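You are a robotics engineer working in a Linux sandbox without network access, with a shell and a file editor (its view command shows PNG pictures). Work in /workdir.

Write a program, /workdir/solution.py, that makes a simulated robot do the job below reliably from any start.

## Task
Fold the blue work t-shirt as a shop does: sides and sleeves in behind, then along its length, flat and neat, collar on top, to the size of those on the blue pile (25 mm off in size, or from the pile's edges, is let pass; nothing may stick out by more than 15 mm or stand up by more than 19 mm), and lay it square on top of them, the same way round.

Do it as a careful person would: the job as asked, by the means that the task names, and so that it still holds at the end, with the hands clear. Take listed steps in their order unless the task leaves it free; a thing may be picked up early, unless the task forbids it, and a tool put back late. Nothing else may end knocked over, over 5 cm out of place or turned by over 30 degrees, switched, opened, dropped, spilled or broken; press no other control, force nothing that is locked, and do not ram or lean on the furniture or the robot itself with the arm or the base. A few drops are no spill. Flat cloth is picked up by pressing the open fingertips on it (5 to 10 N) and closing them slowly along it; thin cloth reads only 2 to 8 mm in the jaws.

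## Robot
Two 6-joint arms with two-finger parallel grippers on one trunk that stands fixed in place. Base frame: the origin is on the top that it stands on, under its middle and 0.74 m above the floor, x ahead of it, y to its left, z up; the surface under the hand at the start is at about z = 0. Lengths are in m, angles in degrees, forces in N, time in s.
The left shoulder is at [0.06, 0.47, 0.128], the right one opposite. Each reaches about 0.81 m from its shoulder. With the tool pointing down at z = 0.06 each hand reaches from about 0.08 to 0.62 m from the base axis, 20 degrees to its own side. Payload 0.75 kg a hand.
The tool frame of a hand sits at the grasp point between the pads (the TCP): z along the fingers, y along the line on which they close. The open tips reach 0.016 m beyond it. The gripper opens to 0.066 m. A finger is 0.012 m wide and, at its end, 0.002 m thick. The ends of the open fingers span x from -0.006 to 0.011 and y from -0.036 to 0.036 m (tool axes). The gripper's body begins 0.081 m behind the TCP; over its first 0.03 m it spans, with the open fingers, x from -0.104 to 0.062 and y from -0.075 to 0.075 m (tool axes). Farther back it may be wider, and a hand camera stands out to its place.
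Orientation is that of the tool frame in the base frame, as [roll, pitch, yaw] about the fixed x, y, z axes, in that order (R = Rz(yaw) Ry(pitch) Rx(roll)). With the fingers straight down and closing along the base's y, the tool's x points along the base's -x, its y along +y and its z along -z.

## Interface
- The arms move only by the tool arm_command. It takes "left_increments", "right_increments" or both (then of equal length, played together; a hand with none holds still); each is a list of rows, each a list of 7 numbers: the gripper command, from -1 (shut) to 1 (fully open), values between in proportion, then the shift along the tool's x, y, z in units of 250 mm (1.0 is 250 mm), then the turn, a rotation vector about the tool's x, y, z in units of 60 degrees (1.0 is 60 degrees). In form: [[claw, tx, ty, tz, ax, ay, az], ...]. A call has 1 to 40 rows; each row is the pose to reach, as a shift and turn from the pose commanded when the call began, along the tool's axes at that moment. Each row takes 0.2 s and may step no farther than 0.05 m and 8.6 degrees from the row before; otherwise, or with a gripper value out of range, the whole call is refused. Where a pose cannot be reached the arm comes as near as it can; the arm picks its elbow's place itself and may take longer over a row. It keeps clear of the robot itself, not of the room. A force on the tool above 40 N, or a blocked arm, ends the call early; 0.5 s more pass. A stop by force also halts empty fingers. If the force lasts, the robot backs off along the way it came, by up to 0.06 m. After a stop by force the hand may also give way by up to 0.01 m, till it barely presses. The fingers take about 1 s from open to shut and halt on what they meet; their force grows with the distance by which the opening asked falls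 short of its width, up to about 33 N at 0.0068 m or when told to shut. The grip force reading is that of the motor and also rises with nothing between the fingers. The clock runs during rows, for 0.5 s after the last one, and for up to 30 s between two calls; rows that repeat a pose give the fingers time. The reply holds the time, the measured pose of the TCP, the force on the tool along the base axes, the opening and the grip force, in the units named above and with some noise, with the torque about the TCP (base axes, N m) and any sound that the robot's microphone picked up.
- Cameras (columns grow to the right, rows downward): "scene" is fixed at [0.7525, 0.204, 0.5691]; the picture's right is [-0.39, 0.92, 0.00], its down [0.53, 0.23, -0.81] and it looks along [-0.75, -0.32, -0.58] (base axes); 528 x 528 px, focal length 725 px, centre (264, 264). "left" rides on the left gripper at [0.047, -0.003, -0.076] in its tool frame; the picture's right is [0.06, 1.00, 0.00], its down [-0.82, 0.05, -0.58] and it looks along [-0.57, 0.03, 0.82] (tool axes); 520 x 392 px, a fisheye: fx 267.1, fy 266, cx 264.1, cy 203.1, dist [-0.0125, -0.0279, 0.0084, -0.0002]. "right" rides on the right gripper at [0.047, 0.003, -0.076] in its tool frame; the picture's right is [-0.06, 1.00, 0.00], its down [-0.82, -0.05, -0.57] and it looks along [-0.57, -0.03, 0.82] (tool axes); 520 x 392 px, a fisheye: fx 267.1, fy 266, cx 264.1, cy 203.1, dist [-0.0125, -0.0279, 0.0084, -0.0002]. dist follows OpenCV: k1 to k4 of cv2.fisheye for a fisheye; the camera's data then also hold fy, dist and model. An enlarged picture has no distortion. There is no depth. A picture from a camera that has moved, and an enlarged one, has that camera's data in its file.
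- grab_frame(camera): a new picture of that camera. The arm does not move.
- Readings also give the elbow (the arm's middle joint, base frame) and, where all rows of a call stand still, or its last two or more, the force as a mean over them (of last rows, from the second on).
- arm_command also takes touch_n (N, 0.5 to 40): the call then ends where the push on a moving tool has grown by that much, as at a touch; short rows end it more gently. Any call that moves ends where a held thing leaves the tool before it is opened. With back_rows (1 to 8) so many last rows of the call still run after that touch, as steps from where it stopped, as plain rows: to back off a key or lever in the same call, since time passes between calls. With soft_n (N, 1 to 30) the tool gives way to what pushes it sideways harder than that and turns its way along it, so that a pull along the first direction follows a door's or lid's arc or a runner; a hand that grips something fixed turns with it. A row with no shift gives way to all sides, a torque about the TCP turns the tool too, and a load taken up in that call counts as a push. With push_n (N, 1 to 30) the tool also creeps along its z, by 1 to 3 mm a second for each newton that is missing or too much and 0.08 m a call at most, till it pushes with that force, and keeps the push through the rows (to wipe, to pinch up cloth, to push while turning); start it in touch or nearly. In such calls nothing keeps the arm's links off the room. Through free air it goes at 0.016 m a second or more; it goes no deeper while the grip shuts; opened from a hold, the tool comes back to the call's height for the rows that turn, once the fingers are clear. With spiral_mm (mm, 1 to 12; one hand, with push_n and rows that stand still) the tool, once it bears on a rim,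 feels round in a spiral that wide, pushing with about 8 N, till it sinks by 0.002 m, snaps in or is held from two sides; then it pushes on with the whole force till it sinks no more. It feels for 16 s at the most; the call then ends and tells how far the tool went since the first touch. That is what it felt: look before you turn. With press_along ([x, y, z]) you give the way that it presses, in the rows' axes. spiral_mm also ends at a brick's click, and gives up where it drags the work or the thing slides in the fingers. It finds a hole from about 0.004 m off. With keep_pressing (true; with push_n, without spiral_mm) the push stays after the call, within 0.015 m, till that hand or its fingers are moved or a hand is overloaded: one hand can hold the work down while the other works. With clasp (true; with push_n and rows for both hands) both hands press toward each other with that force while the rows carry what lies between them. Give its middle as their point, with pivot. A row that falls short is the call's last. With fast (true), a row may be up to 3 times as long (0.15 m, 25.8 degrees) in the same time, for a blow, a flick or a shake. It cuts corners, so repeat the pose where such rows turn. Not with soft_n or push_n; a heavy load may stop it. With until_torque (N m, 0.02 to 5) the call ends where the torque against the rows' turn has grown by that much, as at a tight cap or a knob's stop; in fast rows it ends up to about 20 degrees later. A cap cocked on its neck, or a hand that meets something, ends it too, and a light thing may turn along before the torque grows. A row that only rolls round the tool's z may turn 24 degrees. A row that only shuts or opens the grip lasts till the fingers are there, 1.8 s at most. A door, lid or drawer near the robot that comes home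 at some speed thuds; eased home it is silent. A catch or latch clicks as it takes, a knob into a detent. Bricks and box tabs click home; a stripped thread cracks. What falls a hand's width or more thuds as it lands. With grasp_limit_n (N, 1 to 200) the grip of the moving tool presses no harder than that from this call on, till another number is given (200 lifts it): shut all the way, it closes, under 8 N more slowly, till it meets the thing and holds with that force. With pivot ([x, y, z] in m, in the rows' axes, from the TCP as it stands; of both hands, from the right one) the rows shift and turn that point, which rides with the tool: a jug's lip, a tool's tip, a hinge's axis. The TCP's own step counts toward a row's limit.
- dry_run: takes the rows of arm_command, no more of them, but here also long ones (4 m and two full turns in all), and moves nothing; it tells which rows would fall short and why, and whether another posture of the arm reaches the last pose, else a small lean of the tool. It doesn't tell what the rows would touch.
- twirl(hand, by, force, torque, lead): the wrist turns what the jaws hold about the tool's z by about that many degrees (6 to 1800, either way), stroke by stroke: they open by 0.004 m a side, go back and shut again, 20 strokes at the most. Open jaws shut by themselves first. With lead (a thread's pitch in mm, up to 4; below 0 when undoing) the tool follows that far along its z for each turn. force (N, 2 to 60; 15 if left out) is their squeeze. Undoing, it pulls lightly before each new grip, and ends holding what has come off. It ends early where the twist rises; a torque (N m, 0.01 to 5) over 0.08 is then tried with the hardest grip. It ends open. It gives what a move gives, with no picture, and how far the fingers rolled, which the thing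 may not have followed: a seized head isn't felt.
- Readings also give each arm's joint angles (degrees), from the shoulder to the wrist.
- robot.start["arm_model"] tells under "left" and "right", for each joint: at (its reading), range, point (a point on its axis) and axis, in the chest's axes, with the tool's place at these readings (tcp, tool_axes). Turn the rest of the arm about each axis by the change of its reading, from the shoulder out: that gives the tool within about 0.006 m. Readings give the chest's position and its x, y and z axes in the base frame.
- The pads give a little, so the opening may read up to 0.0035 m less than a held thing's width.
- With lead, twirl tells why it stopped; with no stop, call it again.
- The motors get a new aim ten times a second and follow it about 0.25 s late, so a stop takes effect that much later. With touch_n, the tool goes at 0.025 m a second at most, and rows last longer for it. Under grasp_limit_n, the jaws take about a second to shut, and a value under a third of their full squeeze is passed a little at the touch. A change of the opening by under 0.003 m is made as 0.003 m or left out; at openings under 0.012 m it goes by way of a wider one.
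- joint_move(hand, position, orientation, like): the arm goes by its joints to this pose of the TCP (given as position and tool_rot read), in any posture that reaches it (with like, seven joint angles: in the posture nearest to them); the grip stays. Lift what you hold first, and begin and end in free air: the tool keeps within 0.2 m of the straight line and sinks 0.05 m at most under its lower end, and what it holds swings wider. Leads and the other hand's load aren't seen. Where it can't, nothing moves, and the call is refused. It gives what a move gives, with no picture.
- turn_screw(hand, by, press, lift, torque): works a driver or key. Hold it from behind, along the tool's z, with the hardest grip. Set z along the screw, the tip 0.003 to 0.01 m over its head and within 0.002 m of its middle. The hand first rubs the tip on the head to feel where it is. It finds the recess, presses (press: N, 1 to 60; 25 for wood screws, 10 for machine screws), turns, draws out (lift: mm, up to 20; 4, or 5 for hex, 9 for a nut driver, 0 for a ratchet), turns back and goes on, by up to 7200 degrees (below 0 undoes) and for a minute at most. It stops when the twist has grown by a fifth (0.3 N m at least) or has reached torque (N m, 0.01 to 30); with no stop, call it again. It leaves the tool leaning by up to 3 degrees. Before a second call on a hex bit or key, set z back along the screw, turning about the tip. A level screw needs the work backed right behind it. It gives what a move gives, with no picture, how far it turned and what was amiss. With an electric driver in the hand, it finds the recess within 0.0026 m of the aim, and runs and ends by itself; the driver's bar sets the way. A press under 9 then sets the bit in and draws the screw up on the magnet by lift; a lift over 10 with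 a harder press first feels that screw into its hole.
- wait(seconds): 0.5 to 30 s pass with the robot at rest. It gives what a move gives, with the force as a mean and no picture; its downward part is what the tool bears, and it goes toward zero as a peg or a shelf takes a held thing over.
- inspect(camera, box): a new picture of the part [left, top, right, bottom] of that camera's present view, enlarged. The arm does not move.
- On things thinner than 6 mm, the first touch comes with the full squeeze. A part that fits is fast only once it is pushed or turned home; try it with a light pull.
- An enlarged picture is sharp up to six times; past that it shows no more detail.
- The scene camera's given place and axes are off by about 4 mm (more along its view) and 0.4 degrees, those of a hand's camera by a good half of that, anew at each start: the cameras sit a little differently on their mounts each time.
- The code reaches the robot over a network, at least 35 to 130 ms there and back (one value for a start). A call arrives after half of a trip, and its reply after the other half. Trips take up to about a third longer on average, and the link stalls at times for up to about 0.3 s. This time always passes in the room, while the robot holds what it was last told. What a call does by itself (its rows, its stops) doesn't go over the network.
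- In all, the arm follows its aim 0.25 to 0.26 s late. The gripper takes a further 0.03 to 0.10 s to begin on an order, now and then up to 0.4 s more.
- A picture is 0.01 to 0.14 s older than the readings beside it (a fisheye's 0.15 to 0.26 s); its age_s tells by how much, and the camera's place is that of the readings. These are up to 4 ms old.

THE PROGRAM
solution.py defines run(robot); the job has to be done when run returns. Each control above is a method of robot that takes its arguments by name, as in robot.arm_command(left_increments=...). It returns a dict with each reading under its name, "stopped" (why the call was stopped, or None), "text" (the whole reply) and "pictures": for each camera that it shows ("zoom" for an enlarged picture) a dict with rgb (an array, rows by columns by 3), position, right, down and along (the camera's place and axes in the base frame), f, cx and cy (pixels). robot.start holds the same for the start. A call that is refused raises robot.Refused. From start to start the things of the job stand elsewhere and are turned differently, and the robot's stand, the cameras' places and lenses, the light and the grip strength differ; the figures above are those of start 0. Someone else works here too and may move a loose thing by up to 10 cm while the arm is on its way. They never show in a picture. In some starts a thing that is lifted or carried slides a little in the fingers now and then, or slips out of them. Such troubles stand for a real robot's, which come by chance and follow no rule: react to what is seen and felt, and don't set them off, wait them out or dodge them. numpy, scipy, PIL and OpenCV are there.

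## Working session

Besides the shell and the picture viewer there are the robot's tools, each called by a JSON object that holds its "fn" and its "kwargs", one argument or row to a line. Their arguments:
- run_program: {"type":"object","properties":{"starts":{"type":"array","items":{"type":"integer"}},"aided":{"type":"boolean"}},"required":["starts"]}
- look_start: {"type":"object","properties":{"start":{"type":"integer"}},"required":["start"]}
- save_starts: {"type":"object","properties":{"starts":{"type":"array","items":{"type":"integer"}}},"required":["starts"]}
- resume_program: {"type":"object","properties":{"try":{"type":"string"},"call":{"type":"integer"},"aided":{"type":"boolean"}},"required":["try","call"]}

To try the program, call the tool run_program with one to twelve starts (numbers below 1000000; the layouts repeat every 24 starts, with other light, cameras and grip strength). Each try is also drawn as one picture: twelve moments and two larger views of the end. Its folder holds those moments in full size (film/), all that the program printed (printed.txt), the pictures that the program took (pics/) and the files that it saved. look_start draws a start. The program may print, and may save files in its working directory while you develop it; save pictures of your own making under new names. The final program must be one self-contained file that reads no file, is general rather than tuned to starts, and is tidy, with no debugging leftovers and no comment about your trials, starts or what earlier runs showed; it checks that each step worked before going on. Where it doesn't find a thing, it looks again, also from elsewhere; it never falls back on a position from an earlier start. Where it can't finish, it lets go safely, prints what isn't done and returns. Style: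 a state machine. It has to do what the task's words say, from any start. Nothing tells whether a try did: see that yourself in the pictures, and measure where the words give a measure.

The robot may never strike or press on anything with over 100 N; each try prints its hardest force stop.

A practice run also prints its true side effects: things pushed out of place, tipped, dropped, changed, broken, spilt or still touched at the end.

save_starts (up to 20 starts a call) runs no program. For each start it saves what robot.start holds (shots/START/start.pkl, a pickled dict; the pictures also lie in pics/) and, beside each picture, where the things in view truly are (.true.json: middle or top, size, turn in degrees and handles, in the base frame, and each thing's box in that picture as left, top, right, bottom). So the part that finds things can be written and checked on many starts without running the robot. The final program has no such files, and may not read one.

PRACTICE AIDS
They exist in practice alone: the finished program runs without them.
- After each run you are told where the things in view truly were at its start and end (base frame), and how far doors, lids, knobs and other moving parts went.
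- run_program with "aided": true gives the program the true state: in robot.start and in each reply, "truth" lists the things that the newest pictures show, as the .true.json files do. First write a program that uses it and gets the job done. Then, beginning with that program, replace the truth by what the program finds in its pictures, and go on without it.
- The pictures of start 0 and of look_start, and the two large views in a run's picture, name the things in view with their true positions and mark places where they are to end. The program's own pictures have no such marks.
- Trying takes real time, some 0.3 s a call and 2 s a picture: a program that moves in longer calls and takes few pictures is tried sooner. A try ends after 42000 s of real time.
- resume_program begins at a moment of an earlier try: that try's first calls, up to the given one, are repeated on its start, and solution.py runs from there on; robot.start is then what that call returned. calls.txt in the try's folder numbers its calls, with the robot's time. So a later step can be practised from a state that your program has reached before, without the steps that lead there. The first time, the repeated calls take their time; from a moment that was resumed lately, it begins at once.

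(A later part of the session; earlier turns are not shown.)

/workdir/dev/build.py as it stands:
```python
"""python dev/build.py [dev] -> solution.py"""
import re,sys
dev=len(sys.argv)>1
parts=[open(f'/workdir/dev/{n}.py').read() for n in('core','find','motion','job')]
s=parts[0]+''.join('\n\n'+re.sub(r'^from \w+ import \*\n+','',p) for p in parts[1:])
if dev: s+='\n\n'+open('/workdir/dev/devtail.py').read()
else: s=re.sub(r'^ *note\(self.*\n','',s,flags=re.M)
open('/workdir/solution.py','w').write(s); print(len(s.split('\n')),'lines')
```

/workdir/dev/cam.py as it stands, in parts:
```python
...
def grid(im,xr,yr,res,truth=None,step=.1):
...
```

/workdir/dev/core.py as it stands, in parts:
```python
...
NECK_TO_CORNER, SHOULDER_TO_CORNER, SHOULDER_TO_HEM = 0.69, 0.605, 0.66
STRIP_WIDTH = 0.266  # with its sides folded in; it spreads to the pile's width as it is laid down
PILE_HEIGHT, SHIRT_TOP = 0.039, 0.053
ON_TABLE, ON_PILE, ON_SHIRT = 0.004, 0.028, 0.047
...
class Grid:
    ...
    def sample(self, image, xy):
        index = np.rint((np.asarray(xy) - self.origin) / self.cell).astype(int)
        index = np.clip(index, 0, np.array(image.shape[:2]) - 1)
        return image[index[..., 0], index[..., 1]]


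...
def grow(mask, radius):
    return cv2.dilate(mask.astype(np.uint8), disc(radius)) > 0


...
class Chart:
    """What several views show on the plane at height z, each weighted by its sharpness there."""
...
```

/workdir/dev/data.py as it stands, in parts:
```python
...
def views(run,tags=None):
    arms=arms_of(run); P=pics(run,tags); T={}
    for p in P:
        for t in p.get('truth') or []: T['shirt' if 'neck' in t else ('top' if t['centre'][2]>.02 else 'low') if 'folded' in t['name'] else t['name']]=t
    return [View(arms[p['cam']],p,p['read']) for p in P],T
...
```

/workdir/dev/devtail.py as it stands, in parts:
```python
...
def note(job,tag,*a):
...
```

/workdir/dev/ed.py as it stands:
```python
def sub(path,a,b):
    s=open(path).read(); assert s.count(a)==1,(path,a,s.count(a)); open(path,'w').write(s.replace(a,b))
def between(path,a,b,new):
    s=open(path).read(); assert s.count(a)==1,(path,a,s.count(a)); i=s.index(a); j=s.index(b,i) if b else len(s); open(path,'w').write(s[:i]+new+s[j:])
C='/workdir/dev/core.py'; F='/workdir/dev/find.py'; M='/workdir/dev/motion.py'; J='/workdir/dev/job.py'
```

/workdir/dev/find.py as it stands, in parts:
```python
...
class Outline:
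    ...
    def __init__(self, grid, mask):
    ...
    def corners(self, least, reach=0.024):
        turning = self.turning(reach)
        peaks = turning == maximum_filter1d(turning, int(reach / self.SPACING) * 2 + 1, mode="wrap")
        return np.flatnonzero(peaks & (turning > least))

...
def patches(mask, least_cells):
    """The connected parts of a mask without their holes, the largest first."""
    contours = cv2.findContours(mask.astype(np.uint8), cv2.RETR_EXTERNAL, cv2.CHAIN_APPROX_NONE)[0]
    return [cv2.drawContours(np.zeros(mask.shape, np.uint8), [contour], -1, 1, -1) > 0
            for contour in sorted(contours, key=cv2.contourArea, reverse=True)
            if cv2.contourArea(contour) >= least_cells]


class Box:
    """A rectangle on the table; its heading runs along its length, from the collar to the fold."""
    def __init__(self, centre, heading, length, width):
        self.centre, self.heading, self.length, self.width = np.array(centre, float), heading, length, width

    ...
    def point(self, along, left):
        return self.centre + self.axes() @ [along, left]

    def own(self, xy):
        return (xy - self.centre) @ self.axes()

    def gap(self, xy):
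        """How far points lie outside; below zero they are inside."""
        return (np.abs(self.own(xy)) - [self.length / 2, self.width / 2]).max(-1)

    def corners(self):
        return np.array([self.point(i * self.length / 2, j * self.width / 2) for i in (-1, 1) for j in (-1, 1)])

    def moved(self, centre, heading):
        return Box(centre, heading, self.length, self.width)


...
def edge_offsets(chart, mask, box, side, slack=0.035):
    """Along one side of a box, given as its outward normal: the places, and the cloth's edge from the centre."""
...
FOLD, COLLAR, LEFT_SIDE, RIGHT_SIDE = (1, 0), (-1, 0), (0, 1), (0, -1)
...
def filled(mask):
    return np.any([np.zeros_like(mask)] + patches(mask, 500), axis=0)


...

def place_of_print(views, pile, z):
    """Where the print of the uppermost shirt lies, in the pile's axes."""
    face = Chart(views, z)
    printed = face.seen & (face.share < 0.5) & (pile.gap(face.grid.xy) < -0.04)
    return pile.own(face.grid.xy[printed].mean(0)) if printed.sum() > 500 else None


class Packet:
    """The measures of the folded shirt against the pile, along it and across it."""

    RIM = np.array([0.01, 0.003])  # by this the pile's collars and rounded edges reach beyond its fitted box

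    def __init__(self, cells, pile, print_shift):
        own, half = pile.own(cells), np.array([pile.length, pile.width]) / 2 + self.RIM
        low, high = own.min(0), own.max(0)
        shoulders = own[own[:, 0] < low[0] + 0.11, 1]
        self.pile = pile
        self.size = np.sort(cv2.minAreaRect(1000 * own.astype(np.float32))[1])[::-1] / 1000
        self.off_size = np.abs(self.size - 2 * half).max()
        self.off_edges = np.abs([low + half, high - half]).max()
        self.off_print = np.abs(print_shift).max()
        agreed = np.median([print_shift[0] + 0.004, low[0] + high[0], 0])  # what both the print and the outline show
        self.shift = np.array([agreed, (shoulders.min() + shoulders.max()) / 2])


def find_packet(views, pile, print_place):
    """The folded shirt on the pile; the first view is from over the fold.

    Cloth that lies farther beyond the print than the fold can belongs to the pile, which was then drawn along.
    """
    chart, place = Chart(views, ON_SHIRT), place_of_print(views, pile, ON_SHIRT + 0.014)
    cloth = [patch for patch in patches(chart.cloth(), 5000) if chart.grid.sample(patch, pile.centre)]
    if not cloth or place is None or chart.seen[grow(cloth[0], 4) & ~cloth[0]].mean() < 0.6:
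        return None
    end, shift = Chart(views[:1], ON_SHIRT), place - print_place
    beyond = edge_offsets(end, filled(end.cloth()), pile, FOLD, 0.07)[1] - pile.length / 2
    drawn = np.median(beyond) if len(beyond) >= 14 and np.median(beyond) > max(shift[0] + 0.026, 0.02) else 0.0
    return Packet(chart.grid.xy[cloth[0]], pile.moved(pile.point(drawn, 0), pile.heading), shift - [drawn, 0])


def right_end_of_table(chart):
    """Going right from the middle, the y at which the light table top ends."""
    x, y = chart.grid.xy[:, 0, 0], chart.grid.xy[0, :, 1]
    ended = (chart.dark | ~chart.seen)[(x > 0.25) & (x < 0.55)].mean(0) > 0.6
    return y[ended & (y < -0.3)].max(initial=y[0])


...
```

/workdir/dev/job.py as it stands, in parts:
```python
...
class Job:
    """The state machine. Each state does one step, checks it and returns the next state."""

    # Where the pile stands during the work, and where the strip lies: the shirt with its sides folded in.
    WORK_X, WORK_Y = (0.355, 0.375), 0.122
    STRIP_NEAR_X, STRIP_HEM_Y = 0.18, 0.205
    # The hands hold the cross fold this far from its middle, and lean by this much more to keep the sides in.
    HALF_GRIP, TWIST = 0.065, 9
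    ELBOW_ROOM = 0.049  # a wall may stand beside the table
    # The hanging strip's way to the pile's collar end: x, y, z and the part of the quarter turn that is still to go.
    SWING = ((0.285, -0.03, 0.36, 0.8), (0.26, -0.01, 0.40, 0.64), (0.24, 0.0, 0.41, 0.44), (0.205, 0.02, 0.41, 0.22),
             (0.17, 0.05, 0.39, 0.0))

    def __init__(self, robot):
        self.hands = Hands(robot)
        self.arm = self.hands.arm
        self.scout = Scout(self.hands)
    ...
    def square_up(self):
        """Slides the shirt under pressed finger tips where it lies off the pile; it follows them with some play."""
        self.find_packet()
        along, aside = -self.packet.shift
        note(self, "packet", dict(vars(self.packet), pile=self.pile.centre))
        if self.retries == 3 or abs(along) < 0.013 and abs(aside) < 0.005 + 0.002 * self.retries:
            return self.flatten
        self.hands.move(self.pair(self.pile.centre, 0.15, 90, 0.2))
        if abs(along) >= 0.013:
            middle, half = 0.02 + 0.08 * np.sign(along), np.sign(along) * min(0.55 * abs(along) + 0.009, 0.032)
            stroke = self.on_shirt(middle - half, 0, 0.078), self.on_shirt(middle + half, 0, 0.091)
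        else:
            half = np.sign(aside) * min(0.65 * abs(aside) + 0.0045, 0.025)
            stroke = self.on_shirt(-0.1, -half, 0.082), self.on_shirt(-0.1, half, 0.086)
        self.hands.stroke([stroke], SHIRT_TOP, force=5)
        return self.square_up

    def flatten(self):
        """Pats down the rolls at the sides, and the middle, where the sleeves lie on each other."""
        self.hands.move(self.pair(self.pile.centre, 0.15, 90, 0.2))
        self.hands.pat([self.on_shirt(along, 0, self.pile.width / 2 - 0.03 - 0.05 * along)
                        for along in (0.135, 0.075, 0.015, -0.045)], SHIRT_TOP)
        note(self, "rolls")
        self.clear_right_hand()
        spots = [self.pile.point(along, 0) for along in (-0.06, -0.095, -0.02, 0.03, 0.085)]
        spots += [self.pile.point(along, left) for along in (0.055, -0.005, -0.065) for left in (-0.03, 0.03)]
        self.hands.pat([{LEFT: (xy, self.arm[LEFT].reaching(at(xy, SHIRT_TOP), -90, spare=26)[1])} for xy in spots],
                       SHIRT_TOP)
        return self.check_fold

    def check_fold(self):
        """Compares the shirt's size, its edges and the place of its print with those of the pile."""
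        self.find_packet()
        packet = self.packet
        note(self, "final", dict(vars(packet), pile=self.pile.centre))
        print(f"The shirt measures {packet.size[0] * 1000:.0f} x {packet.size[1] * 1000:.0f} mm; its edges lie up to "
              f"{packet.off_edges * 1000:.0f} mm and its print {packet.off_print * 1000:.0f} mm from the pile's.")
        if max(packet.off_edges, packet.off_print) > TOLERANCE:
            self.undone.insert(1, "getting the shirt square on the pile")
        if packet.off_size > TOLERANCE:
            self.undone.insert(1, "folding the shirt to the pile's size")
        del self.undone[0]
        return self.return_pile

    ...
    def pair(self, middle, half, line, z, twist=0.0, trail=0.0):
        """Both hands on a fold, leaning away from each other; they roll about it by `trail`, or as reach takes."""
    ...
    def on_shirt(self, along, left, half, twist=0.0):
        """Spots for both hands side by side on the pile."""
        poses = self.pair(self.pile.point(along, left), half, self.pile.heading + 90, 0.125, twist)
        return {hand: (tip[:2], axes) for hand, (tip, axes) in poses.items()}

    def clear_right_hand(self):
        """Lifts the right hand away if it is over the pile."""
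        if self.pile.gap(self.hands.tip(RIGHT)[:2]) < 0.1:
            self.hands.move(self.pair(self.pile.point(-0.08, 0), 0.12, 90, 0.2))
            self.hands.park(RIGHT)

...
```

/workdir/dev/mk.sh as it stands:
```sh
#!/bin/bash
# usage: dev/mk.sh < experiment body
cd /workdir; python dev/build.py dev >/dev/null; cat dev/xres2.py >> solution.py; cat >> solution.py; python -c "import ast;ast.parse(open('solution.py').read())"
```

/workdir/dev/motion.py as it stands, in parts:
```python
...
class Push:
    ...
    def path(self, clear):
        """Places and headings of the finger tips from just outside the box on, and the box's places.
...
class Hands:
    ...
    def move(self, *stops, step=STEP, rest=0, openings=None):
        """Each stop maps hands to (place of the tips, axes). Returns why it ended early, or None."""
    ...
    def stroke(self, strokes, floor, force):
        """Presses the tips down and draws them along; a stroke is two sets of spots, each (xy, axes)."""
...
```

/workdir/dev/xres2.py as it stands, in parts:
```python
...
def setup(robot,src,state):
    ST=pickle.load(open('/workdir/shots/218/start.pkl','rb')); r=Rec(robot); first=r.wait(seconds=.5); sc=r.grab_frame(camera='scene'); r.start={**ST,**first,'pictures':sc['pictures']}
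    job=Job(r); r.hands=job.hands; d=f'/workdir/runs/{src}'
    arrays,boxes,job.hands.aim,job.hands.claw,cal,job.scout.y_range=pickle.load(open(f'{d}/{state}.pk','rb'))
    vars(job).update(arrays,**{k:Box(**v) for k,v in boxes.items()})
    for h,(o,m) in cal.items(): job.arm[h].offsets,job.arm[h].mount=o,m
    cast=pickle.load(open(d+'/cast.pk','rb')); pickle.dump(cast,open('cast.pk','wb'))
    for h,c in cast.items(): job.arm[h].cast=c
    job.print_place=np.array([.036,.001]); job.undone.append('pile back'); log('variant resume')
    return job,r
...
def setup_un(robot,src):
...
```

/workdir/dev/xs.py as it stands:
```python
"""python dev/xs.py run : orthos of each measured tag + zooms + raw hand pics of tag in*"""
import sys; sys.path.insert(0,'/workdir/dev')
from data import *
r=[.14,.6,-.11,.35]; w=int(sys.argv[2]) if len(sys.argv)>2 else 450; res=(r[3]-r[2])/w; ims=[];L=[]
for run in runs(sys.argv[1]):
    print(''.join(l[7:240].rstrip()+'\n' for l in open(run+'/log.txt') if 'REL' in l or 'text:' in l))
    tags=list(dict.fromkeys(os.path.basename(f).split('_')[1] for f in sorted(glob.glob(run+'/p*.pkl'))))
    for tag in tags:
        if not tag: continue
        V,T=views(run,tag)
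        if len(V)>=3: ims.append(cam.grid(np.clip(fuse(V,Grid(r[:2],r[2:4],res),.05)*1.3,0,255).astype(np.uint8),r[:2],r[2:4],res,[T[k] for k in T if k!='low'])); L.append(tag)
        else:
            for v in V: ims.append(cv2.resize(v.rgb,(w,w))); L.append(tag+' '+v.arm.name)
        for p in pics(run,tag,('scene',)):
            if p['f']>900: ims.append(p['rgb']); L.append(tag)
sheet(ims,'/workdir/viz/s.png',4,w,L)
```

View /workdir/viz/s.png

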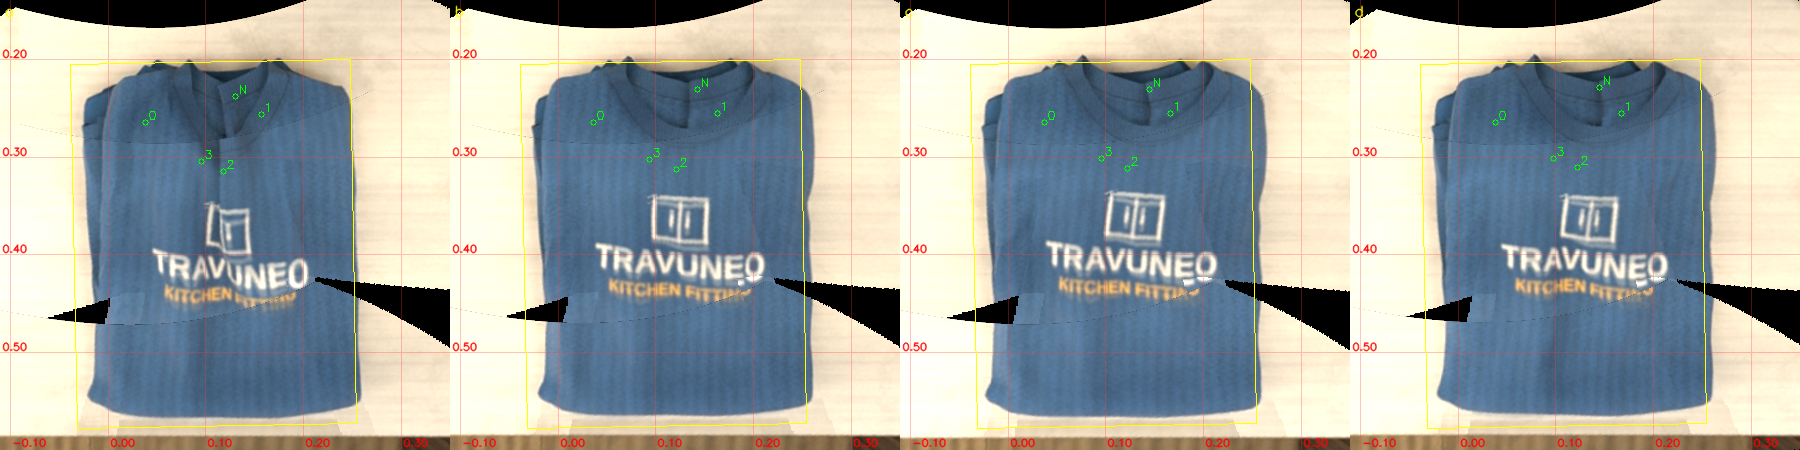

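```bash
cd /workdir; grep -n "print_place\|place_of_print\|find_packet\|Packet" dev/*.py | grep -v "best0" ; python - <<'EOF'
import sys; sys.path.insert(0,'dev')
from ed import *
sub(C,'''STRIP_WIDTH = 0.266  # with its sides folded in; it spreads to the pile's width as it is laid down
''','''STRIP_WIDTH, FOLDED_WIDTH = 0.266, 0.286  # with its sides folded in; it spreads as it is laid on the pile
''')
between(F,'def place_of_print(','class Packet','''def measure_print(views, pile, z):
    """Where the print of the uppermost shirt lies, in the pile's axes, and how wide it is."""
    face = Chart(views, z)
    printed = pile.own(face.grid.xy[face.seen & (face.share < 0.5) & (pile.gap(face.grid.xy) < -0.04)])
    return np.r_[printed.mean(0), np.ptp(np.percentile(printed[:, 1], (0.5, 99.5)))] if len(printed) > 500 else None


''')
sub(F,'def __init__(self, cells, pile, print_shift):','def __init__(self, cells, pile, print_shift, pleat):')
sub(F,'''        self.pile = pile
        self.size''','''        self.pile, self.print_shift, self.pleat = pile, print_shift, pleat
        self.size''')
between(F,'def find_packet(','def right_end_of_table','''def find_packet(views, pile, pile_print):
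    """The folded shirt on the pile; the first view is from over the fold.

    A print that is narrower than the pile's has a pleat in it. Cloth that lies farther beyond the
    print than the fold can belongs to the pile, which was then drawn along.
    """
    chart, own_print = Chart(views, ON_SHIRT), measure_print(views, pile, ON_SHIRT + 0.014)
    cloth = [patch for patch in patches(chart.cloth(), 5000) if chart.grid.sample(patch, pile.centre)]
    if not cloth or own_print is None or chart.seen[grow(cloth[0], 4) & ~cloth[0]].mean() < 0.6:
        return None
    end, (along, aside, wider) = Chart(views[:1], ON_SHIRT), own_print - pile_print
    beyond = edge_offsets(end, filled(end.cloth()), pile, FOLD, 0.07)[1] - pile.length / 2
    drawn = np.median(beyond) if len(beyond) >= 14 and np.median(beyond) > max(along + 0.026, 0.02) else 0.0
    pile = pile.moved(pile.point(drawn, 0), pile.heading)
    return Packet(chart.grid.xy[cloth[0]], pile, np.array([along - drawn, aside]), -wider)


''')
s=open(J).read().replace('print_place','pile_print').replace('place_of_print','measure_print'); open(J,'w').write(s)
sub(J,'''        if self.retries == 3 or abs(along) < 0.013 and abs(aside) < 0.005 + 0.002 * self.retries:
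            return self.flatten
        self.hands.move(self.pair(self.pile.centre, 0.15, 90, 0.2))
''','''        if self.packet.pleat > self.PLEAT and not self.retries:
            return self.draw_out
        if self.retries == 3 or abs(along) < 0.013 and abs(aside) < 0.005 + 0.002 * self.retries:
            return self.tuck_in if self.packet.size[1] > FOLDED_WIDTH + 0.017 else self.flatten
        self.come_over_pile()
''')
sub(J,'''    def flatten(self):
        """Pats down the rolls at the sides, and the middle, where the sleeves lie on each other."""
        self.hands.move(self.pair(self.pile.centre, 0.15, 90, 0.2))
''','''    def draw_out(self):
        """Strokes a pleat out of the front, more to the side that the print has moved away from."""
        aside = np.clip(-self.packet.print_shift[1] / 0.02, -0.6, 0.6)
        self.come_over_pile()
        self.hands.stroke([[self.on_shirt(along, aside * way, 0.068 + way, 4) for way in (0, length)]
                           for along, length in ((0, 0.02), (-0.07, 0.026), (-0.135, 0.03))],
                          SHIRT_TOP - 0.003, force=5)
        return self.square_up

    def tuck_in(self):
        """Slides both side folds inward where they have spread at the shoulders."""
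        length = min(0.007 + 0.62 * (self.packet.size[1] - FOLDED_WIDTH), 0.032)
        self.come_over_pile()
        self.hands.stroke([[self.on_shirt(along, 0, FOLDED_WIDTH / 2 - 0.011 - way) for way in (0, part * length)]
                           for along, part in ((-0.122, 1), (-0.06, 0.72))], SHIRT_TOP - 0.005, force=5)
        return self.flatten

    def flatten(self):
        """Pats down the rolls at the sides, and the middle, where the sleeves lie on each other."""
        self.come_over_pile()
''')
sub(J,'''        print(f"The shirt measures''','''        if packet.size[1] > FOLDED_WIDTH + 0.021 and not self.retries:
            return self.tuck_in
        print(f"The shirt measures''')
sub(J,'''        del self.undone[0]
''','''        if packet.pleat > 1.4 * self.PLEAT:
            self.undone.insert(1, "getting a pleat out of the shirt's front")
        del self.undone[0]
''')
sub(J,'''    def clear_right_hand(self):''','''    def come_over_pile(self):
        self.hands.move(self.pair(self.pile.centre, 0.15, 90, 0.2))

    def clear_right_hand(self):''')
sub(J,'''    ELBOW_ROOM = 0.049''','''    PLEAT = 0.01  # a print that is narrower than the pile's by this much does not lie flat
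    ELBOW_ROOM = 0.049''')
sub(J,'"""Compares the shirt\'s size, its edges and the place of its print with those of the pile."""','"""Compares the shirt\'s size, its edges and its print with those of the pile."""')
s=open('dev/xres2.py').read().replace('job.print_place=np.array([.036,.001])','job.pile_print=np.array([.036,.001,.1635])'); s+='''def go(job,state,until):
    visits={}
    while state.__name__!=until:
        job.retries=visits[state]=visits.get(state,-1)+1; note(job,state.__name__); log('   REL state',state.__name__); state=state()
'''; open('dev/xres2.py','w').write(s)
EOF
dev/mk.sh <<'EOF'
def run(robot):
    job,r=setup_un(robot,'057_start873'); go(job,job.square_up,'return_pile'); print(job.undone)
EOF
```

```text
dev/al.py:5:class P2(find.Packet):
dev/al.py:9:find.Packet=P2
dev/al.py:12:    V0,T0=views(run,'survey'); p0=discover_pile(Chart(V0,ON_PILE)); pp=place_of_print(V0,p0,PILE_HEIGHT)
dev/al.py:19:        k=find_packet(V[::-1],pile,pp)
dev/dr.py:7:    V0,T0=views(run,'survey'); p0=discover_pile(Chart(V0,ON_PILE)); pp=place_of_print(V0,p0,PILE_HEIGHT)
dev/dr.py:9:    sh=place_of_print(V,pile,ON_SHIRT+.014)-pp; e=Chart(V[:1],ON_SHIRT); b=edge_offsets(e,filled(e.cloth()),pile,FOLD,.07)[1]-pile.length/2
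dev/fake2.py:19:    m.balance_colours=lambda v:0; m.corner_on_pile=lambda v,p,e:e; m.place_of_print=lambda *a:np.zeros(2); m.find_packet=lambda v,p,_:m.Packet(p.moved(p.point(*rng.normal(0,.012,2)),p.heading).corners(),p,np.zeros(2))
dev/find.py:179:def place_of_print(views, pile, z):
dev/find.py:186:class Packet:
dev/find.py:204:def find_packet(views, pile, print_place):
dev/find.py:209:    chart, place = Chart(views, ON_SHIRT), place_of_print(views, pile, ON_SHIRT + 0.014)
dev/find.py:213:    end, shift = Chart(views[:1], ON_SHIRT), place - print_place
dev/find.py:216:    return Packet(chart.grid.xy[cloth[0]], pile.moved(pile.point(drawn, 0), pile.heading), shift - [drawn, 0])
dev/job.py:111:        self.pile = self.home = self.print_place = None
dev/job.py:142:        self.print_place = self.pile and place_of_print(views, self.pile, PILE_HEIGHT)
dev/job.py:143:        if self.print_place is None:
dev/job.py:337:        self.find_packet()
dev/job.py:367:        self.find_packet()
dev/job.py:502:    def find_packet(self):
dev/job.py:505:            return find_packet(views[::-1] + more, self.pile, self.print_place)
dev/xres2.py:11:    job.print_place=np.array([.036,.001]); job.undone.append('pile back'); log('variant resume')
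dev/xres2.py:48:    job.print_place=np.array([.036,.001]); job.undone.append('pile back')
```

{"fn": "resume_program", "kwargs": {
  "try": "057_start873",
  "call": 146,
  "aided": true
}}

```text
start 873: the program ran to its end; ended at 332 s after 65 calls; force stops 0; side effects: crew pile was pushed out of place; picture: runs/064_start873/film.png
truly, at the start (base frame, m): blue work t-shirt middle [0.347, 0.067, 0.021], its own corners (two of the hem, then the upper outer ends) [[0.515, 0.299, 0.012], [0.488, 0.137, 0.002], [0.326, -0.121, 0.008], [0.347, 0.141, 0.035]], the middle of its top edge [0.361, -0.133, 0.002], 23% lying open; folded blue work t-shirt middle [0.376, 0.541, 0.029], turned 92.0 degrees; folded blue work t-shirt middle [0.36, 0.535, 0.009], turned 90.0 degrees
truly, at the end (base frame, m): blue work t-shirt middle [0.411, 0.118, 0.051], its own corners (two of the hem, then the upper outer ends) [[0.279, 0.03, 0.047], [0.264, 0.157, 0.048], [0.325, 0.117, 0.047], [0.315, 0.094, 0.052]], the middle of its top edge [0.245, 0.115, 0.046], 28% lying open; folded blue work t-shirt middle [0.389, 0.108, 0.029], turned 91.0 degrees; folded blue work t-shirt middle [0.373, 0.115, 0.009], turned 90.0 degrees
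The shirt measures 376 x 283 mm; its edges lie up to 7 mm and its print 11 mm from the pile's.
['pile back']
```

```bash
cd /workdir; python dev/xs.py 064; grep "^## packet\|^## final" runs/064*/log.txt
```

```text
lag [-0.002 -0.    -0.004]
lag [ 0.004  0.001 -0.002]
state square_up
packet0 slab [0.389, 0.108, 0.029] 91.0 low [0.373, 0.115, 0.009] 90.0 N (-150,24) M (11,10) own (-125,-67) (-131,51) (-73,11) (-84,-11) quad (160,-128) (168,141) (-151,137) (-161,-94) top 0.078
state draw_out
state square_up
packet1 slab [0.389, 0.108, 0.029] 91.0 low [0.373, 0.115, 0.009] 90.0 N (-161,4) M (9,5) own (-123,-74) (-132,51) (-74,10) (-87,-16) quad (161,-128) (163,138) (-150,142) (-164,-129) top 0.077
state square_up
packet2 slab [0.389, 0.108, 0.029] 91.0 low [0.373, 0.115, 0.009] 90.0 N (-143,2) M (22,7) own (-111,-77) (-123,48) (-63,10) (-72,-15) quad (178,-124) (174,143) (-139,140) (-140,-128) top 0.071
state flatten
rolls slab [0.389, 0.108, 0.029] 91.0 low [0.373, 0.115, 0.009] 90.0 N (-142,7) M (22,8) own (-111,-77) (-123,51) (-63,10) (-73,-15) quad (179,-125) (175,143) (-138,143) (-140,-128) top 0.07
state check_fold
final slab [0.389, 0.108, 0.029] 91.0 low [0.373, 0.115, 0.009] 90.0 N (-143,9) M (22,9) own (-111,-76) (-124,51) (-63,10) (-74,-12) quad (180,-122) (175,143) (-138,143) (-140,-125) top 0.071

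## packet {'pile': [0.392, 0.108], 'print_shift': [-0.015, 0.015], 'pleat': 0.018, 'size': [0.364, 0.278], 'off_size': 0.008, 'off_edges': 0.012, 'off_print': 0.015, 'shift': [-0.011, 0.007]}
## packet {'pile': [0.392, 0.108], 'print_shift': [-0.026, 0.003], 'pleat': 0.008, 'size': [0.367, 0.281], 'off_size': 0.005, 'off_edges': 0.013, 'off_print': 0.026, 'shift': [-0.02, 0.004]}
## packet {'pile': [0.392, 0.108], 'print_shift': [-0.003, 0.009], 'pleat': 0.006, 'size': [0.375, 0.279], 'off_size': 0.007, 'off_edges': 0.009, 'off_print': 0.009, 'shift': [0.0, 0.004]}
## final {'pile': [0.392, 0.108], 'print_shift': [-0.004, 0.011], 'pleat': 0.008, 'size': [0.376, 0.283], 'off_size': 0.004, 'off_edges': 0.007, 'off_print': 0.011, 'shift': [-0.0, 0.005]}
```

View /workdir/viz/s.png

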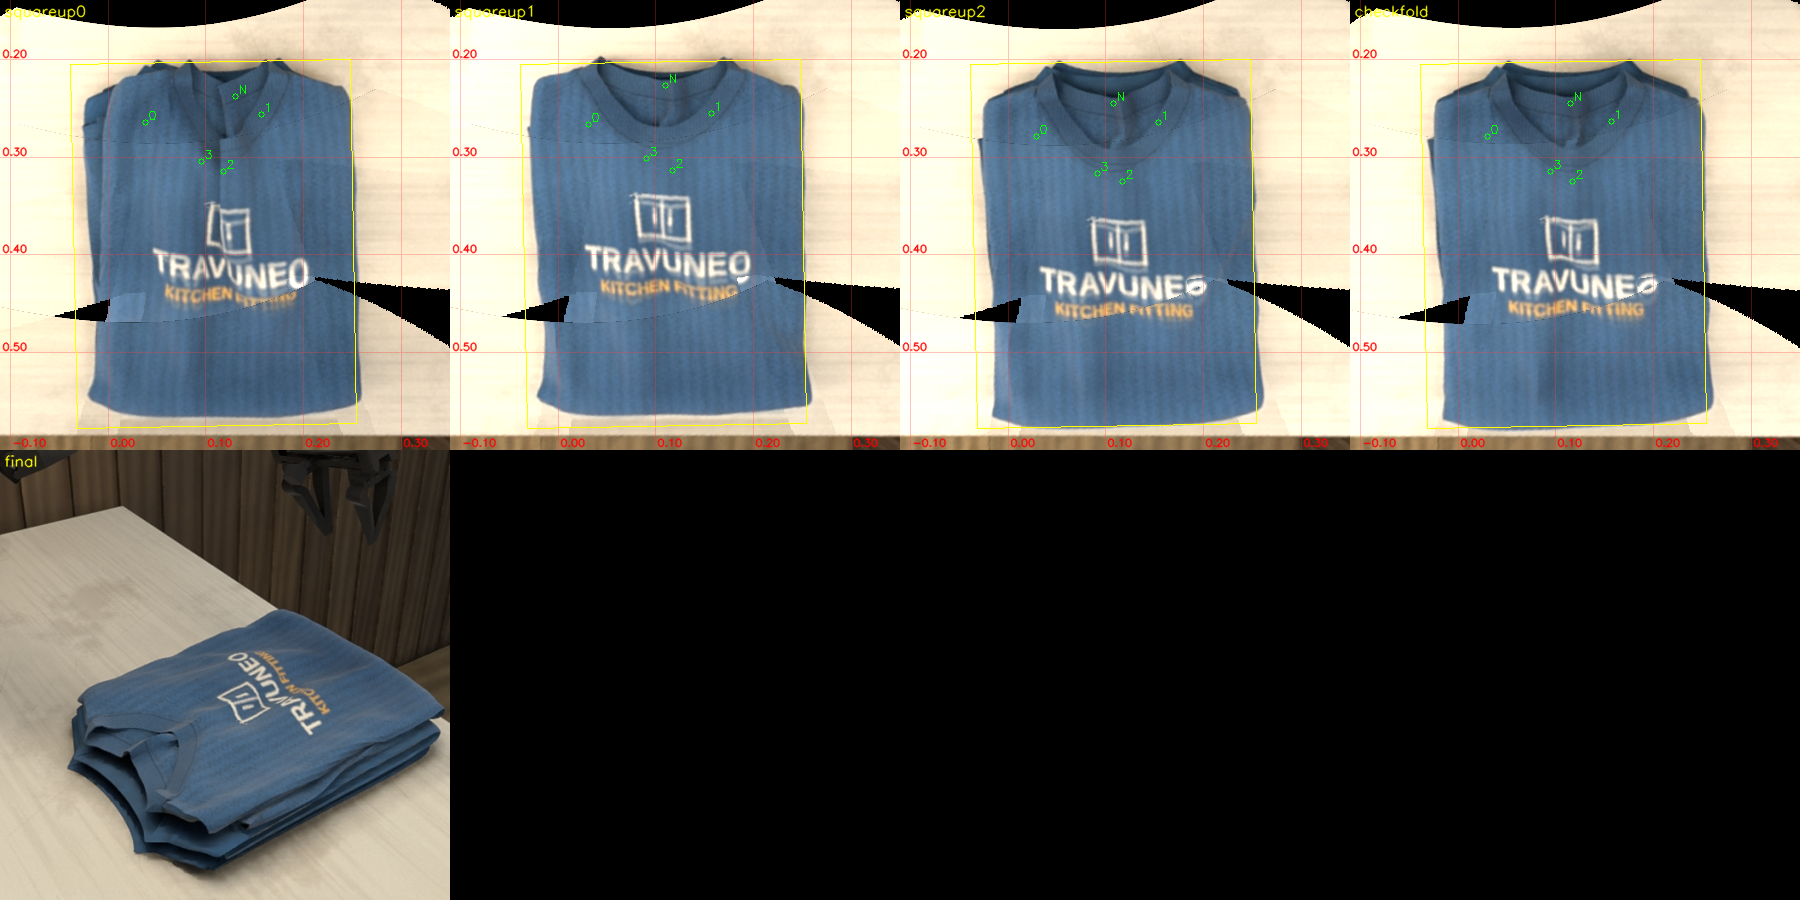

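```bash
cd /workdir && python - <<'EOF'
import sys; sys.path.insert(0,'dev')
from ed import *
sub('dev/fake2.py','m.place_of_print=lambda *a:np.zeros(2); m.find_packet=lambda v,p,_:m.Packet(p.moved(p.point(*rng.normal(0,.012,2)),p.heading).corners(),p,np.zeros(2))','m.measure_print=lambda *a:np.zeros(3); m.find_packet=lambda v,p,_:m.Packet(m.Box(p.point(*rng.normal(0,.008,2)),p.heading,.37,rng.normal(.305,.008)).corners(),p,np.zeros(2),rng.normal(.008,.004))')
EOF
python dev/build.py dev && python dev/fake2.py 7 14 4 11
```

```text
1606 lines
The shirt measures 370 x 294 mm; its edges lie up to 11 mm and its print 0 mm from the pile's.
Done.
== 7 time 272.2 calls 132 looks 49 pushes 3
The shirt measures 370 x 301 mm; its edges lie up to 9 mm and its print 0 mm from the pile's.
Done.
== 14 time 322.0 calls 157 looks 53 pushes 3
The shirt measures 370 x 290 mm; its edges lie up to 19 mm and its print 0 mm from the pile's.
Done.
== 4 time 336.2 calls 168 looks 54 pushes 4
The shirt measures 370 x 304 mm; its edges lie up to 15 mm and its print 0 mm from the pile's.
Done.
== 11 time 263.8 calls 127 looks 48 pushes 2
```

{"fn": "run_program", "kwargs": {
  "starts": [876,877,878,879,880,881,882,883,884,885,886,887],
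  "aided": true
}}

```text
start 876: the program ran to its end; ended at 342 s after 203 calls; force stops 0; side effects: none; picture: runs/065_start876/film.png
truly, at the start (base frame, m): blue work t-shirt middle [0.326, 0.031, 0.021], its own corners (two of the hem, then the upper outer ends) [[0.489, 0.267, 0.012], [0.465, 0.104, 0.002], [0.309, -0.157, 0.008], [0.324, 0.105, 0.035]], the middle of its top edge [0.344, -0.169, 0.002], 23% lying open
truly, at the end (base frame, m): blue work t-shirt middle [0.392, 0.54, 0.05], its own corners (two of the hem, then the upper outer ends) [[0.253, 0.451, 0.044], [0.255, 0.584, 0.044], [0.297, 0.53, 0.044], [0.3, 0.52, 0.052]], the middle of its top edge [0.213, 0.547, 0.041], 30% lying open; folded blue work t-shirt middle [0.381, 0.533, 0.029], turned 89.0 degrees; folded blue work t-shirt middle [0.365, 0.531, 0.009], turned 90.0 degrees
The shirt measures 373 x 301 mm; its edges lie up to 14 mm and its print 16 mm from the pile's.
Done.

start 877: the program ran to its end; ended at 341 s after 218 calls; force stops 0; side effects: none; picture: runs/065_start877/film.png
truly, at the start (base frame, m): blue work t-shirt middle [0.313, -0.267, 0.021], its own corners (two of the hem, then the upper outer ends) [[0.459, -0.021, 0.012], [0.446, -0.184, 0.002], [0.309, -0.456, 0.008], [0.305, -0.193, 0.035]], the middle of its top edge [0.345, -0.465, 0.002], 23% lying open; folded blue work t-shirt middle [0.363, 0.326, 0.029], turned 80.0 degrees; folded blue work t-shirt middle [0.348, 0.324, 0.009], turned 77.0 degrees
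truly, at the end (base frame, m): blue work t-shirt middle [0.394, 0.338, 0.05], its own corners (two of the hem, then the upper outer ends) [[0.263, 0.261, 0.05], [0.251, 0.367, 0.047], [0.288, 0.355, 0.047], [0.303, 0.32, 0.044]], the middle of its top edge [0.218, 0.321, 0.041], 30% lying open; folded blue work t-shirt middle [0.384, 0.337, 0.029], turned 95.0 degrees; folded blue work t-shirt middle [0.366, 0.331, 0.009], turned 94.0 degrees
The shirt measures 372 x 302 mm; its edges lie up to 18 mm and its print 11 mm from the pile's.
Done.

start 878: the program ran to its end; ended at 343 s after 216 calls; force stops 0; side effects: none; picture: runs/065_start878/film.png
truly, at the start (base frame, m): blue work t-shirt middle [0.347, -0.236, 0.021], its own corners (two of the hem, then the upper outer ends) [[0.593, -0.089, 0.012], [0.504, -0.227, 0.002], [0.254, -0.4, 0.008], [0.376, -0.168, 0.035]], the middle of its top edge [0.282, -0.426, 0.002], 23% lying open; folded blue work t-shirt middle [0.319, 0.23, 0.029], turned 85.0 degrees; folded blue work t-shirt middle [0.302, 0.233, 0.009], turned 82.0 degrees
truly, at the end (base frame, m): blue work t-shirt middle [0.354, 0.225, 0.049], its own corners (two of the hem, then the upper outer ends) [[0.223, 0.103, 0.045], [0.17, 0.271, 0.044], [0.282, 0.214, 0.044], [0.26, 0.196, 0.047]], the middle of its top edge [0.184, 0.204, 0.041], 28% lying open; folded blue work t-shirt middle [0.342, 0.235, 0.029], turned 99.0 degrees; folded blue work t-shirt middle [0.329, 0.228, 0.009], turned 97.0 degrees
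The shirt measures 365 x 300 mm; its edges lie up to 11 mm and its print 14 mm from the pile's.
Done.

start 879: the program ran to its end; ended at 359 s after 203 calls; force stops 0; side effects: none; picture: runs/065_start879/film.png
truly, at the start (base frame, m): blue work t-shirt middle [0.314, -0.015, 0.021], its own corners (two of the hem, then the upper outer ends) [[0.516, 0.188, 0.012], [0.464, 0.032, 0.002], [0.264, -0.197, 0.008], [0.325, 0.058, 0.035]], the middle of its top edge [0.297, -0.215, 0.002], 23% lying open; folded blue work t-shirt middle [0.364, 0.386, 0.029], turned 90.0 degrees; folded blue work t-shirt middle [0.347, 0.382, 0.009], turned 88.0 degrees
truly, at the end (base frame, m): blue work t-shirt middle [0.388, 0.396, 0.05], its own corners (two of the hem, then the upper outer ends) [[0.247, 0.321, 0.048], [0.246, 0.423, 0.051], [0.298, 0.39, 0.053], [0.302, 0.381, 0.053]], the middle of its top edge [0.211, 0.412, 0.041], 29% lying open; folded blue work t-shirt middle [0.379, 0.391, 0.029], turned 91.0 degrees; folded blue work t-shirt middle [0.363, 0.391, 0.009], turned 90.0 degrees
The shirt measures 372 x 288 mm; its edges lie up to 9 mm and its print 13 mm from the pile's.
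Done.

start 880: the program ran to its end; ended at 373 s after 229 calls; force stops 0; side effects: none; picture: runs/065_start880/film.png
truly, at the start (base frame, m): blue work t-shirt middle [0.35, -0.02, 0.021], its own corners (two of the hem, then the upper outer ends) [[0.584, 0.145, 0.012], [0.505, 0.001, 0.002], [0.269, -0.191, 0.008], [0.373, 0.051, 0.035]], the middle of its top edge [0.298, -0.214, 0.002], 23% lying open; folded blue work t-shirt middle [0.363, 0.501, 0.029], turned 100.0 degrees; folded blue work t-shirt middle [0.349, 0.486, 0.009], turned 97.0 degrees
truly, at the end (base frame, m): blue work t-shirt middle [0.383, 0.508, 0.05], its own corners (two of the hem, then the upper outer ends) [[0.257, 0.435, 0.052], [0.237, 0.534, 0.047], [0.286, 0.537, 0.049], [0.288, 0.469, 0.048]], the middle of its top edge [0.203, 0.497, 0.041], 29% lying open; folded blue work t-shirt middle [0.369, 0.503, 0.029], turned 96.0 degrees; folded blue work t-shirt middle [0.354, 0.496, 0.009], turned 95.0 degrees
The shirt measures 372 x 287 mm; its edges lie up to 1 mm and its print 13 mm from the pile's.
Done.

start 881: the program ran to its end; ended at 336 s after 194 calls; force stops 0; side effects: none; picture: runs/065_start881/film.png
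truly, at the start (base frame, m): blue work t-shirt middle [0.348, -0.252, 0.021], its own corners (two of the hem, then the upper outer ends) [[0.606, -0.127, 0.012], [0.505, -0.256, 0.002], [0.241, -0.407, 0.008], [0.383, -0.186, 0.035]], the middle of its top edge [0.266, -0.435, 0.002], 23% lying open; folded blue work t-shirt middle [0.363, 0.292, 0.029], turned 85.0 degrees; folded blue work t-shirt middle [0.346, 0.295, 0.009], turned 83.0 degrees
truly, at the end (base frame, m): blue work t-shirt middle [0.4, 0.294, 0.051], its own corners (two of the hem, then the upper outer ends) [[0.281, 0.176, 0.042], [0.239, 0.326, 0.049], [0.315, 0.31, 0.048], [0.331, 0.252, 0.044]], the middle of its top edge [0.225, 0.306, 0.041], 28% lying open; folded blue work t-shirt middle [0.38, 0.294, 0.029], turned 96.0 degrees; folded blue work t-shirt middle [0.363, 0.293, 0.009], turned 94.0 degrees
The shirt measures 382 x 294 mm; its edges lie up to 11 mm and its print 1 mm from the pile's.
Not done: getting a pleat out of the shirt's front

start 882: the program ran to its end; ended at 319 s after 186 calls; force stops 0; side effects: none; picture: runs/065_start882/film.png
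truly, at the start (base frame, m): blue work t-shirt middle [0.297, -0.106, 0.021], its own corners (two of the hem, then the upper outer ends) [[0.39, 0.165, 0.012], [0.411, 0.002, 0.002], [0.331, -0.292, 0.008], [0.275, -0.035, 0.035]], the middle of its top edge [0.368, -0.294, 0.002], 23% lying open; folded blue work t-shirt middle [0.386, 0.4, 0.029], turned 87.0 degrees; folded blue work t-shirt middle [0.37, 0.401, 0.009], turned 84.0 degrees
truly, at the end (base frame, m): blue work t-shirt middle [0.392, 0.409, 0.05], its own corners (two of the hem, then the upper outer ends) [[0.247, 0.352, 0.047], [0.25, 0.433, 0.047], [0.307, 0.399, 0.044], [0.298, 0.429, 0.058]], the middle of its top edge [0.214, 0.414, 0.041], 29% lying open; folded blue work t-shirt middle [0.38, 0.411, 0.029], turned 88.0 degrees; folded blue work t-shirt middle [0.365, 0.415, 0.009], turned 88.0 degrees
The shirt measures 367 x 294 mm; its edges lie up to 8 mm and its print 8 mm from the pile's.
Done.

start 883: the program ran to its end; ended at 324 s after 199 calls; force stops 0; side effects: none; picture: runs/065_start883/film.png
truly, at the start (base frame, m): blue work t-shirt middle [0.373, -0.006, 0.021], its own corners (two of the hem, then the upper outer ends) [[0.606, 0.161, 0.012], [0.529, 0.016, 0.002], [0.294, -0.178, 0.008], [0.396, 0.064, 0.035]], the middle of its top edge [0.324, -0.201, 0.002], 23% lying open; folded blue work t-shirt middle [0.362, 0.41, 0.029], turned 79.0 degrees; folded blue work t-shirt middle [0.346, 0.408, 0.009], turned 77.0 degrees
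truly, at the end (base frame, m): blue work t-shirt middle [0.399, 0.416, 0.051], its own corners (two of the hem, then the upper outer ends) [[0.259, 0.337, 0.047], [0.262, 0.437, 0.047], [0.304, 0.433, 0.054], [0.32, 0.431, 0.058]], the middle of its top edge [0.229, 0.416, 0.046], 27% lying open; folded blue work t-shirt middle [0.39, 0.413, 0.029], turned 92.0 degrees; folded blue work t-shirt middle [0.373, 0.412, 0.009], turned 91.0 degrees
The shirt measures 372 x 278 mm; its edges lie up to 13 mm and its print 17 mm from the pile's.
Done.

start 884: the program ran to its end; ended at 385 s after 228 calls; force stops 0; side effects: none; picture: runs/065_start884/film.png
truly, at the start (base frame, m): blue work t-shirt middle [0.25, -0.03, 0.021], its own corners (two of the hem, then the upper outer ends) [[0.435, 0.189, 0.012], [0.396, 0.03, 0.002], [0.215, -0.215, 0.008], [0.255, 0.044, 0.035]], the middle of its top edge [0.25, -0.231, 0.002], 23% lying open; folded blue work t-shirt middle [0.36, 0.464, 0.029], turned 89.0 degrees; folded blue work t-shirt middle [0.343, 0.463, 0.009], turned 86.0 degrees
truly, at the end (base frame, m): blue work t-shirt middle [0.377, 0.473, 0.05], its own corners (two of the hem, then the upper outer ends) [[0.245, 0.372, 0.05], [0.236, 0.483, 0.045], [0.272, 0.478, 0.048], [0.284, 0.501, 0.058]], the middle of its top edge [0.196, 0.472, 0.041], 29% lying open; folded blue work t-shirt middle [0.37, 0.472, 0.029], turned 96.0 degrees; folded blue work t-shirt middle [0.355, 0.463, 0.009], turned 95.0 degrees
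The shirt measures 370 x 298 mm; its edges lie up to 9 mm and its print 18 mm from the pile's.
Done.

start 885: the program ran to its end; ended at 333 s after 197 calls; force stops 0; side effects: none; picture: runs/065_start885/film.png
truly, at the start (base frame, m): blue work t-shirt middle [0.374, 0.018, 0.021], its own corners (two of the hem, then the upper outer ends) [[0.578, 0.22, 0.012], [0.524, 0.065, 0.002], [0.323, -0.164, 0.008], [0.386, 0.091, 0.035]], the middle of its top edge [0.356, -0.182, 0.002], 23% lying open
truly, at the end (base frame, m): blue work t-shirt middle [0.407, 0.556, 0.051], its own corners (two of the hem, then the upper outer ends) [[0.27, 0.496, 0.047], [0.268, 0.609, 0.047], [0.32, 0.567, 0.044], [0.306, 0.539, 0.047]], the middle of its top edge [0.223, 0.567, 0.041], 29% lying open; folded blue work t-shirt middle [0.39, 0.555, 0.029], turned 89.0 degrees; folded blue work t-shirt middle [0.376, 0.558, 0.009], turned 88.0 degrees
The shirt measures 371 x 294 mm; its edges lie up to 5 mm and its print 8 mm from the pile's.
Done.

start 886: the program ran to its end; ended at 316 s after 193 calls; force stops 0; side effects: none; picture: runs/065_start886/film.png
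truly, at the start (base frame, m): blue work t-shirt middle [0.408, -0.001, 0.021], its own corners (two of the hem, then the upper outer ends) [[0.596, 0.216, 0.012], [0.554, 0.057, 0.002], [0.372, -0.186, 0.008], [0.414, 0.073, 0.035]], the middle of its top edge [0.406, -0.202, 0.002], 23% lying open; worktop oil bottle middle [0.545, -0.825, 0.052], turned 90.0 degrees
truly, at the end (base frame, m): blue work t-shirt middle [0.383, 0.528, 0.051], its own corners (two of the hem, then the upper outer ends) [[0.235, 0.461, 0.048], [0.238, 0.553, 0.044], [0.307, 0.506, 0.046], [0.295, 0.507, 0.051]], the middle of its top edge [0.203, 0.53, 0.041], 29% lying open; folded blue work t-shirt middle [0.367, 0.526, 0.029], turned 90.0 degrees; folded blue work t-shirt middle [0.351, 0.52, 0.009], turned 91.0 degrees
The shirt measures 376 x 289 mm; its edges lie up to 5 mm and its print 9 mm from the pile's.
Done.

start 887: the program ran to its end; ended at 304 s after 188 calls; force stops 0; side effects: none; picture: runs/065_start887/film.png
truly, at the start (base frame, m): blue work t-shirt middle [0.361, -0.145, 0.021], its own corners (two of the hem, then the upper outer ends) [[0.605, 0.006, 0.012], [0.517, -0.133, 0.002], [0.27, -0.31, 0.008], [0.389, -0.076, 0.035]], the middle of its top edge [0.298, -0.335, 0.002], 23% lying open; folded blue work t-shirt middle [0.329, 0.21, 0.029], turned 81.0 degrees; folded blue work t-shirt middle [0.313, 0.21, 0.009], turned 79.0 degrees
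truly, at the end (base frame, m): blue work t-shirt middle [0.355, 0.236, 0.05], its own corners (two of the hem, then the upper outer ends) [[0.215, 0.157, 0.042], [0.197, 0.281, 0.045], [0.262, 0.236, 0.044], [0.284, 0.274, 0.055]], the middle of its top edge [0.18, 0.234, 0.041], 28% lying open; folded blue work t-shirt middle [0.343, 0.236, 0.029], turned 93.0 degrees; folded blue work t-shirt middle [0.328, 0.233, 0.009], turned 91.0 degrees
The shirt measures 370 x 295 mm; its edges lie up to 7 mm and its print 2 mm from the pile's.
Done.
```

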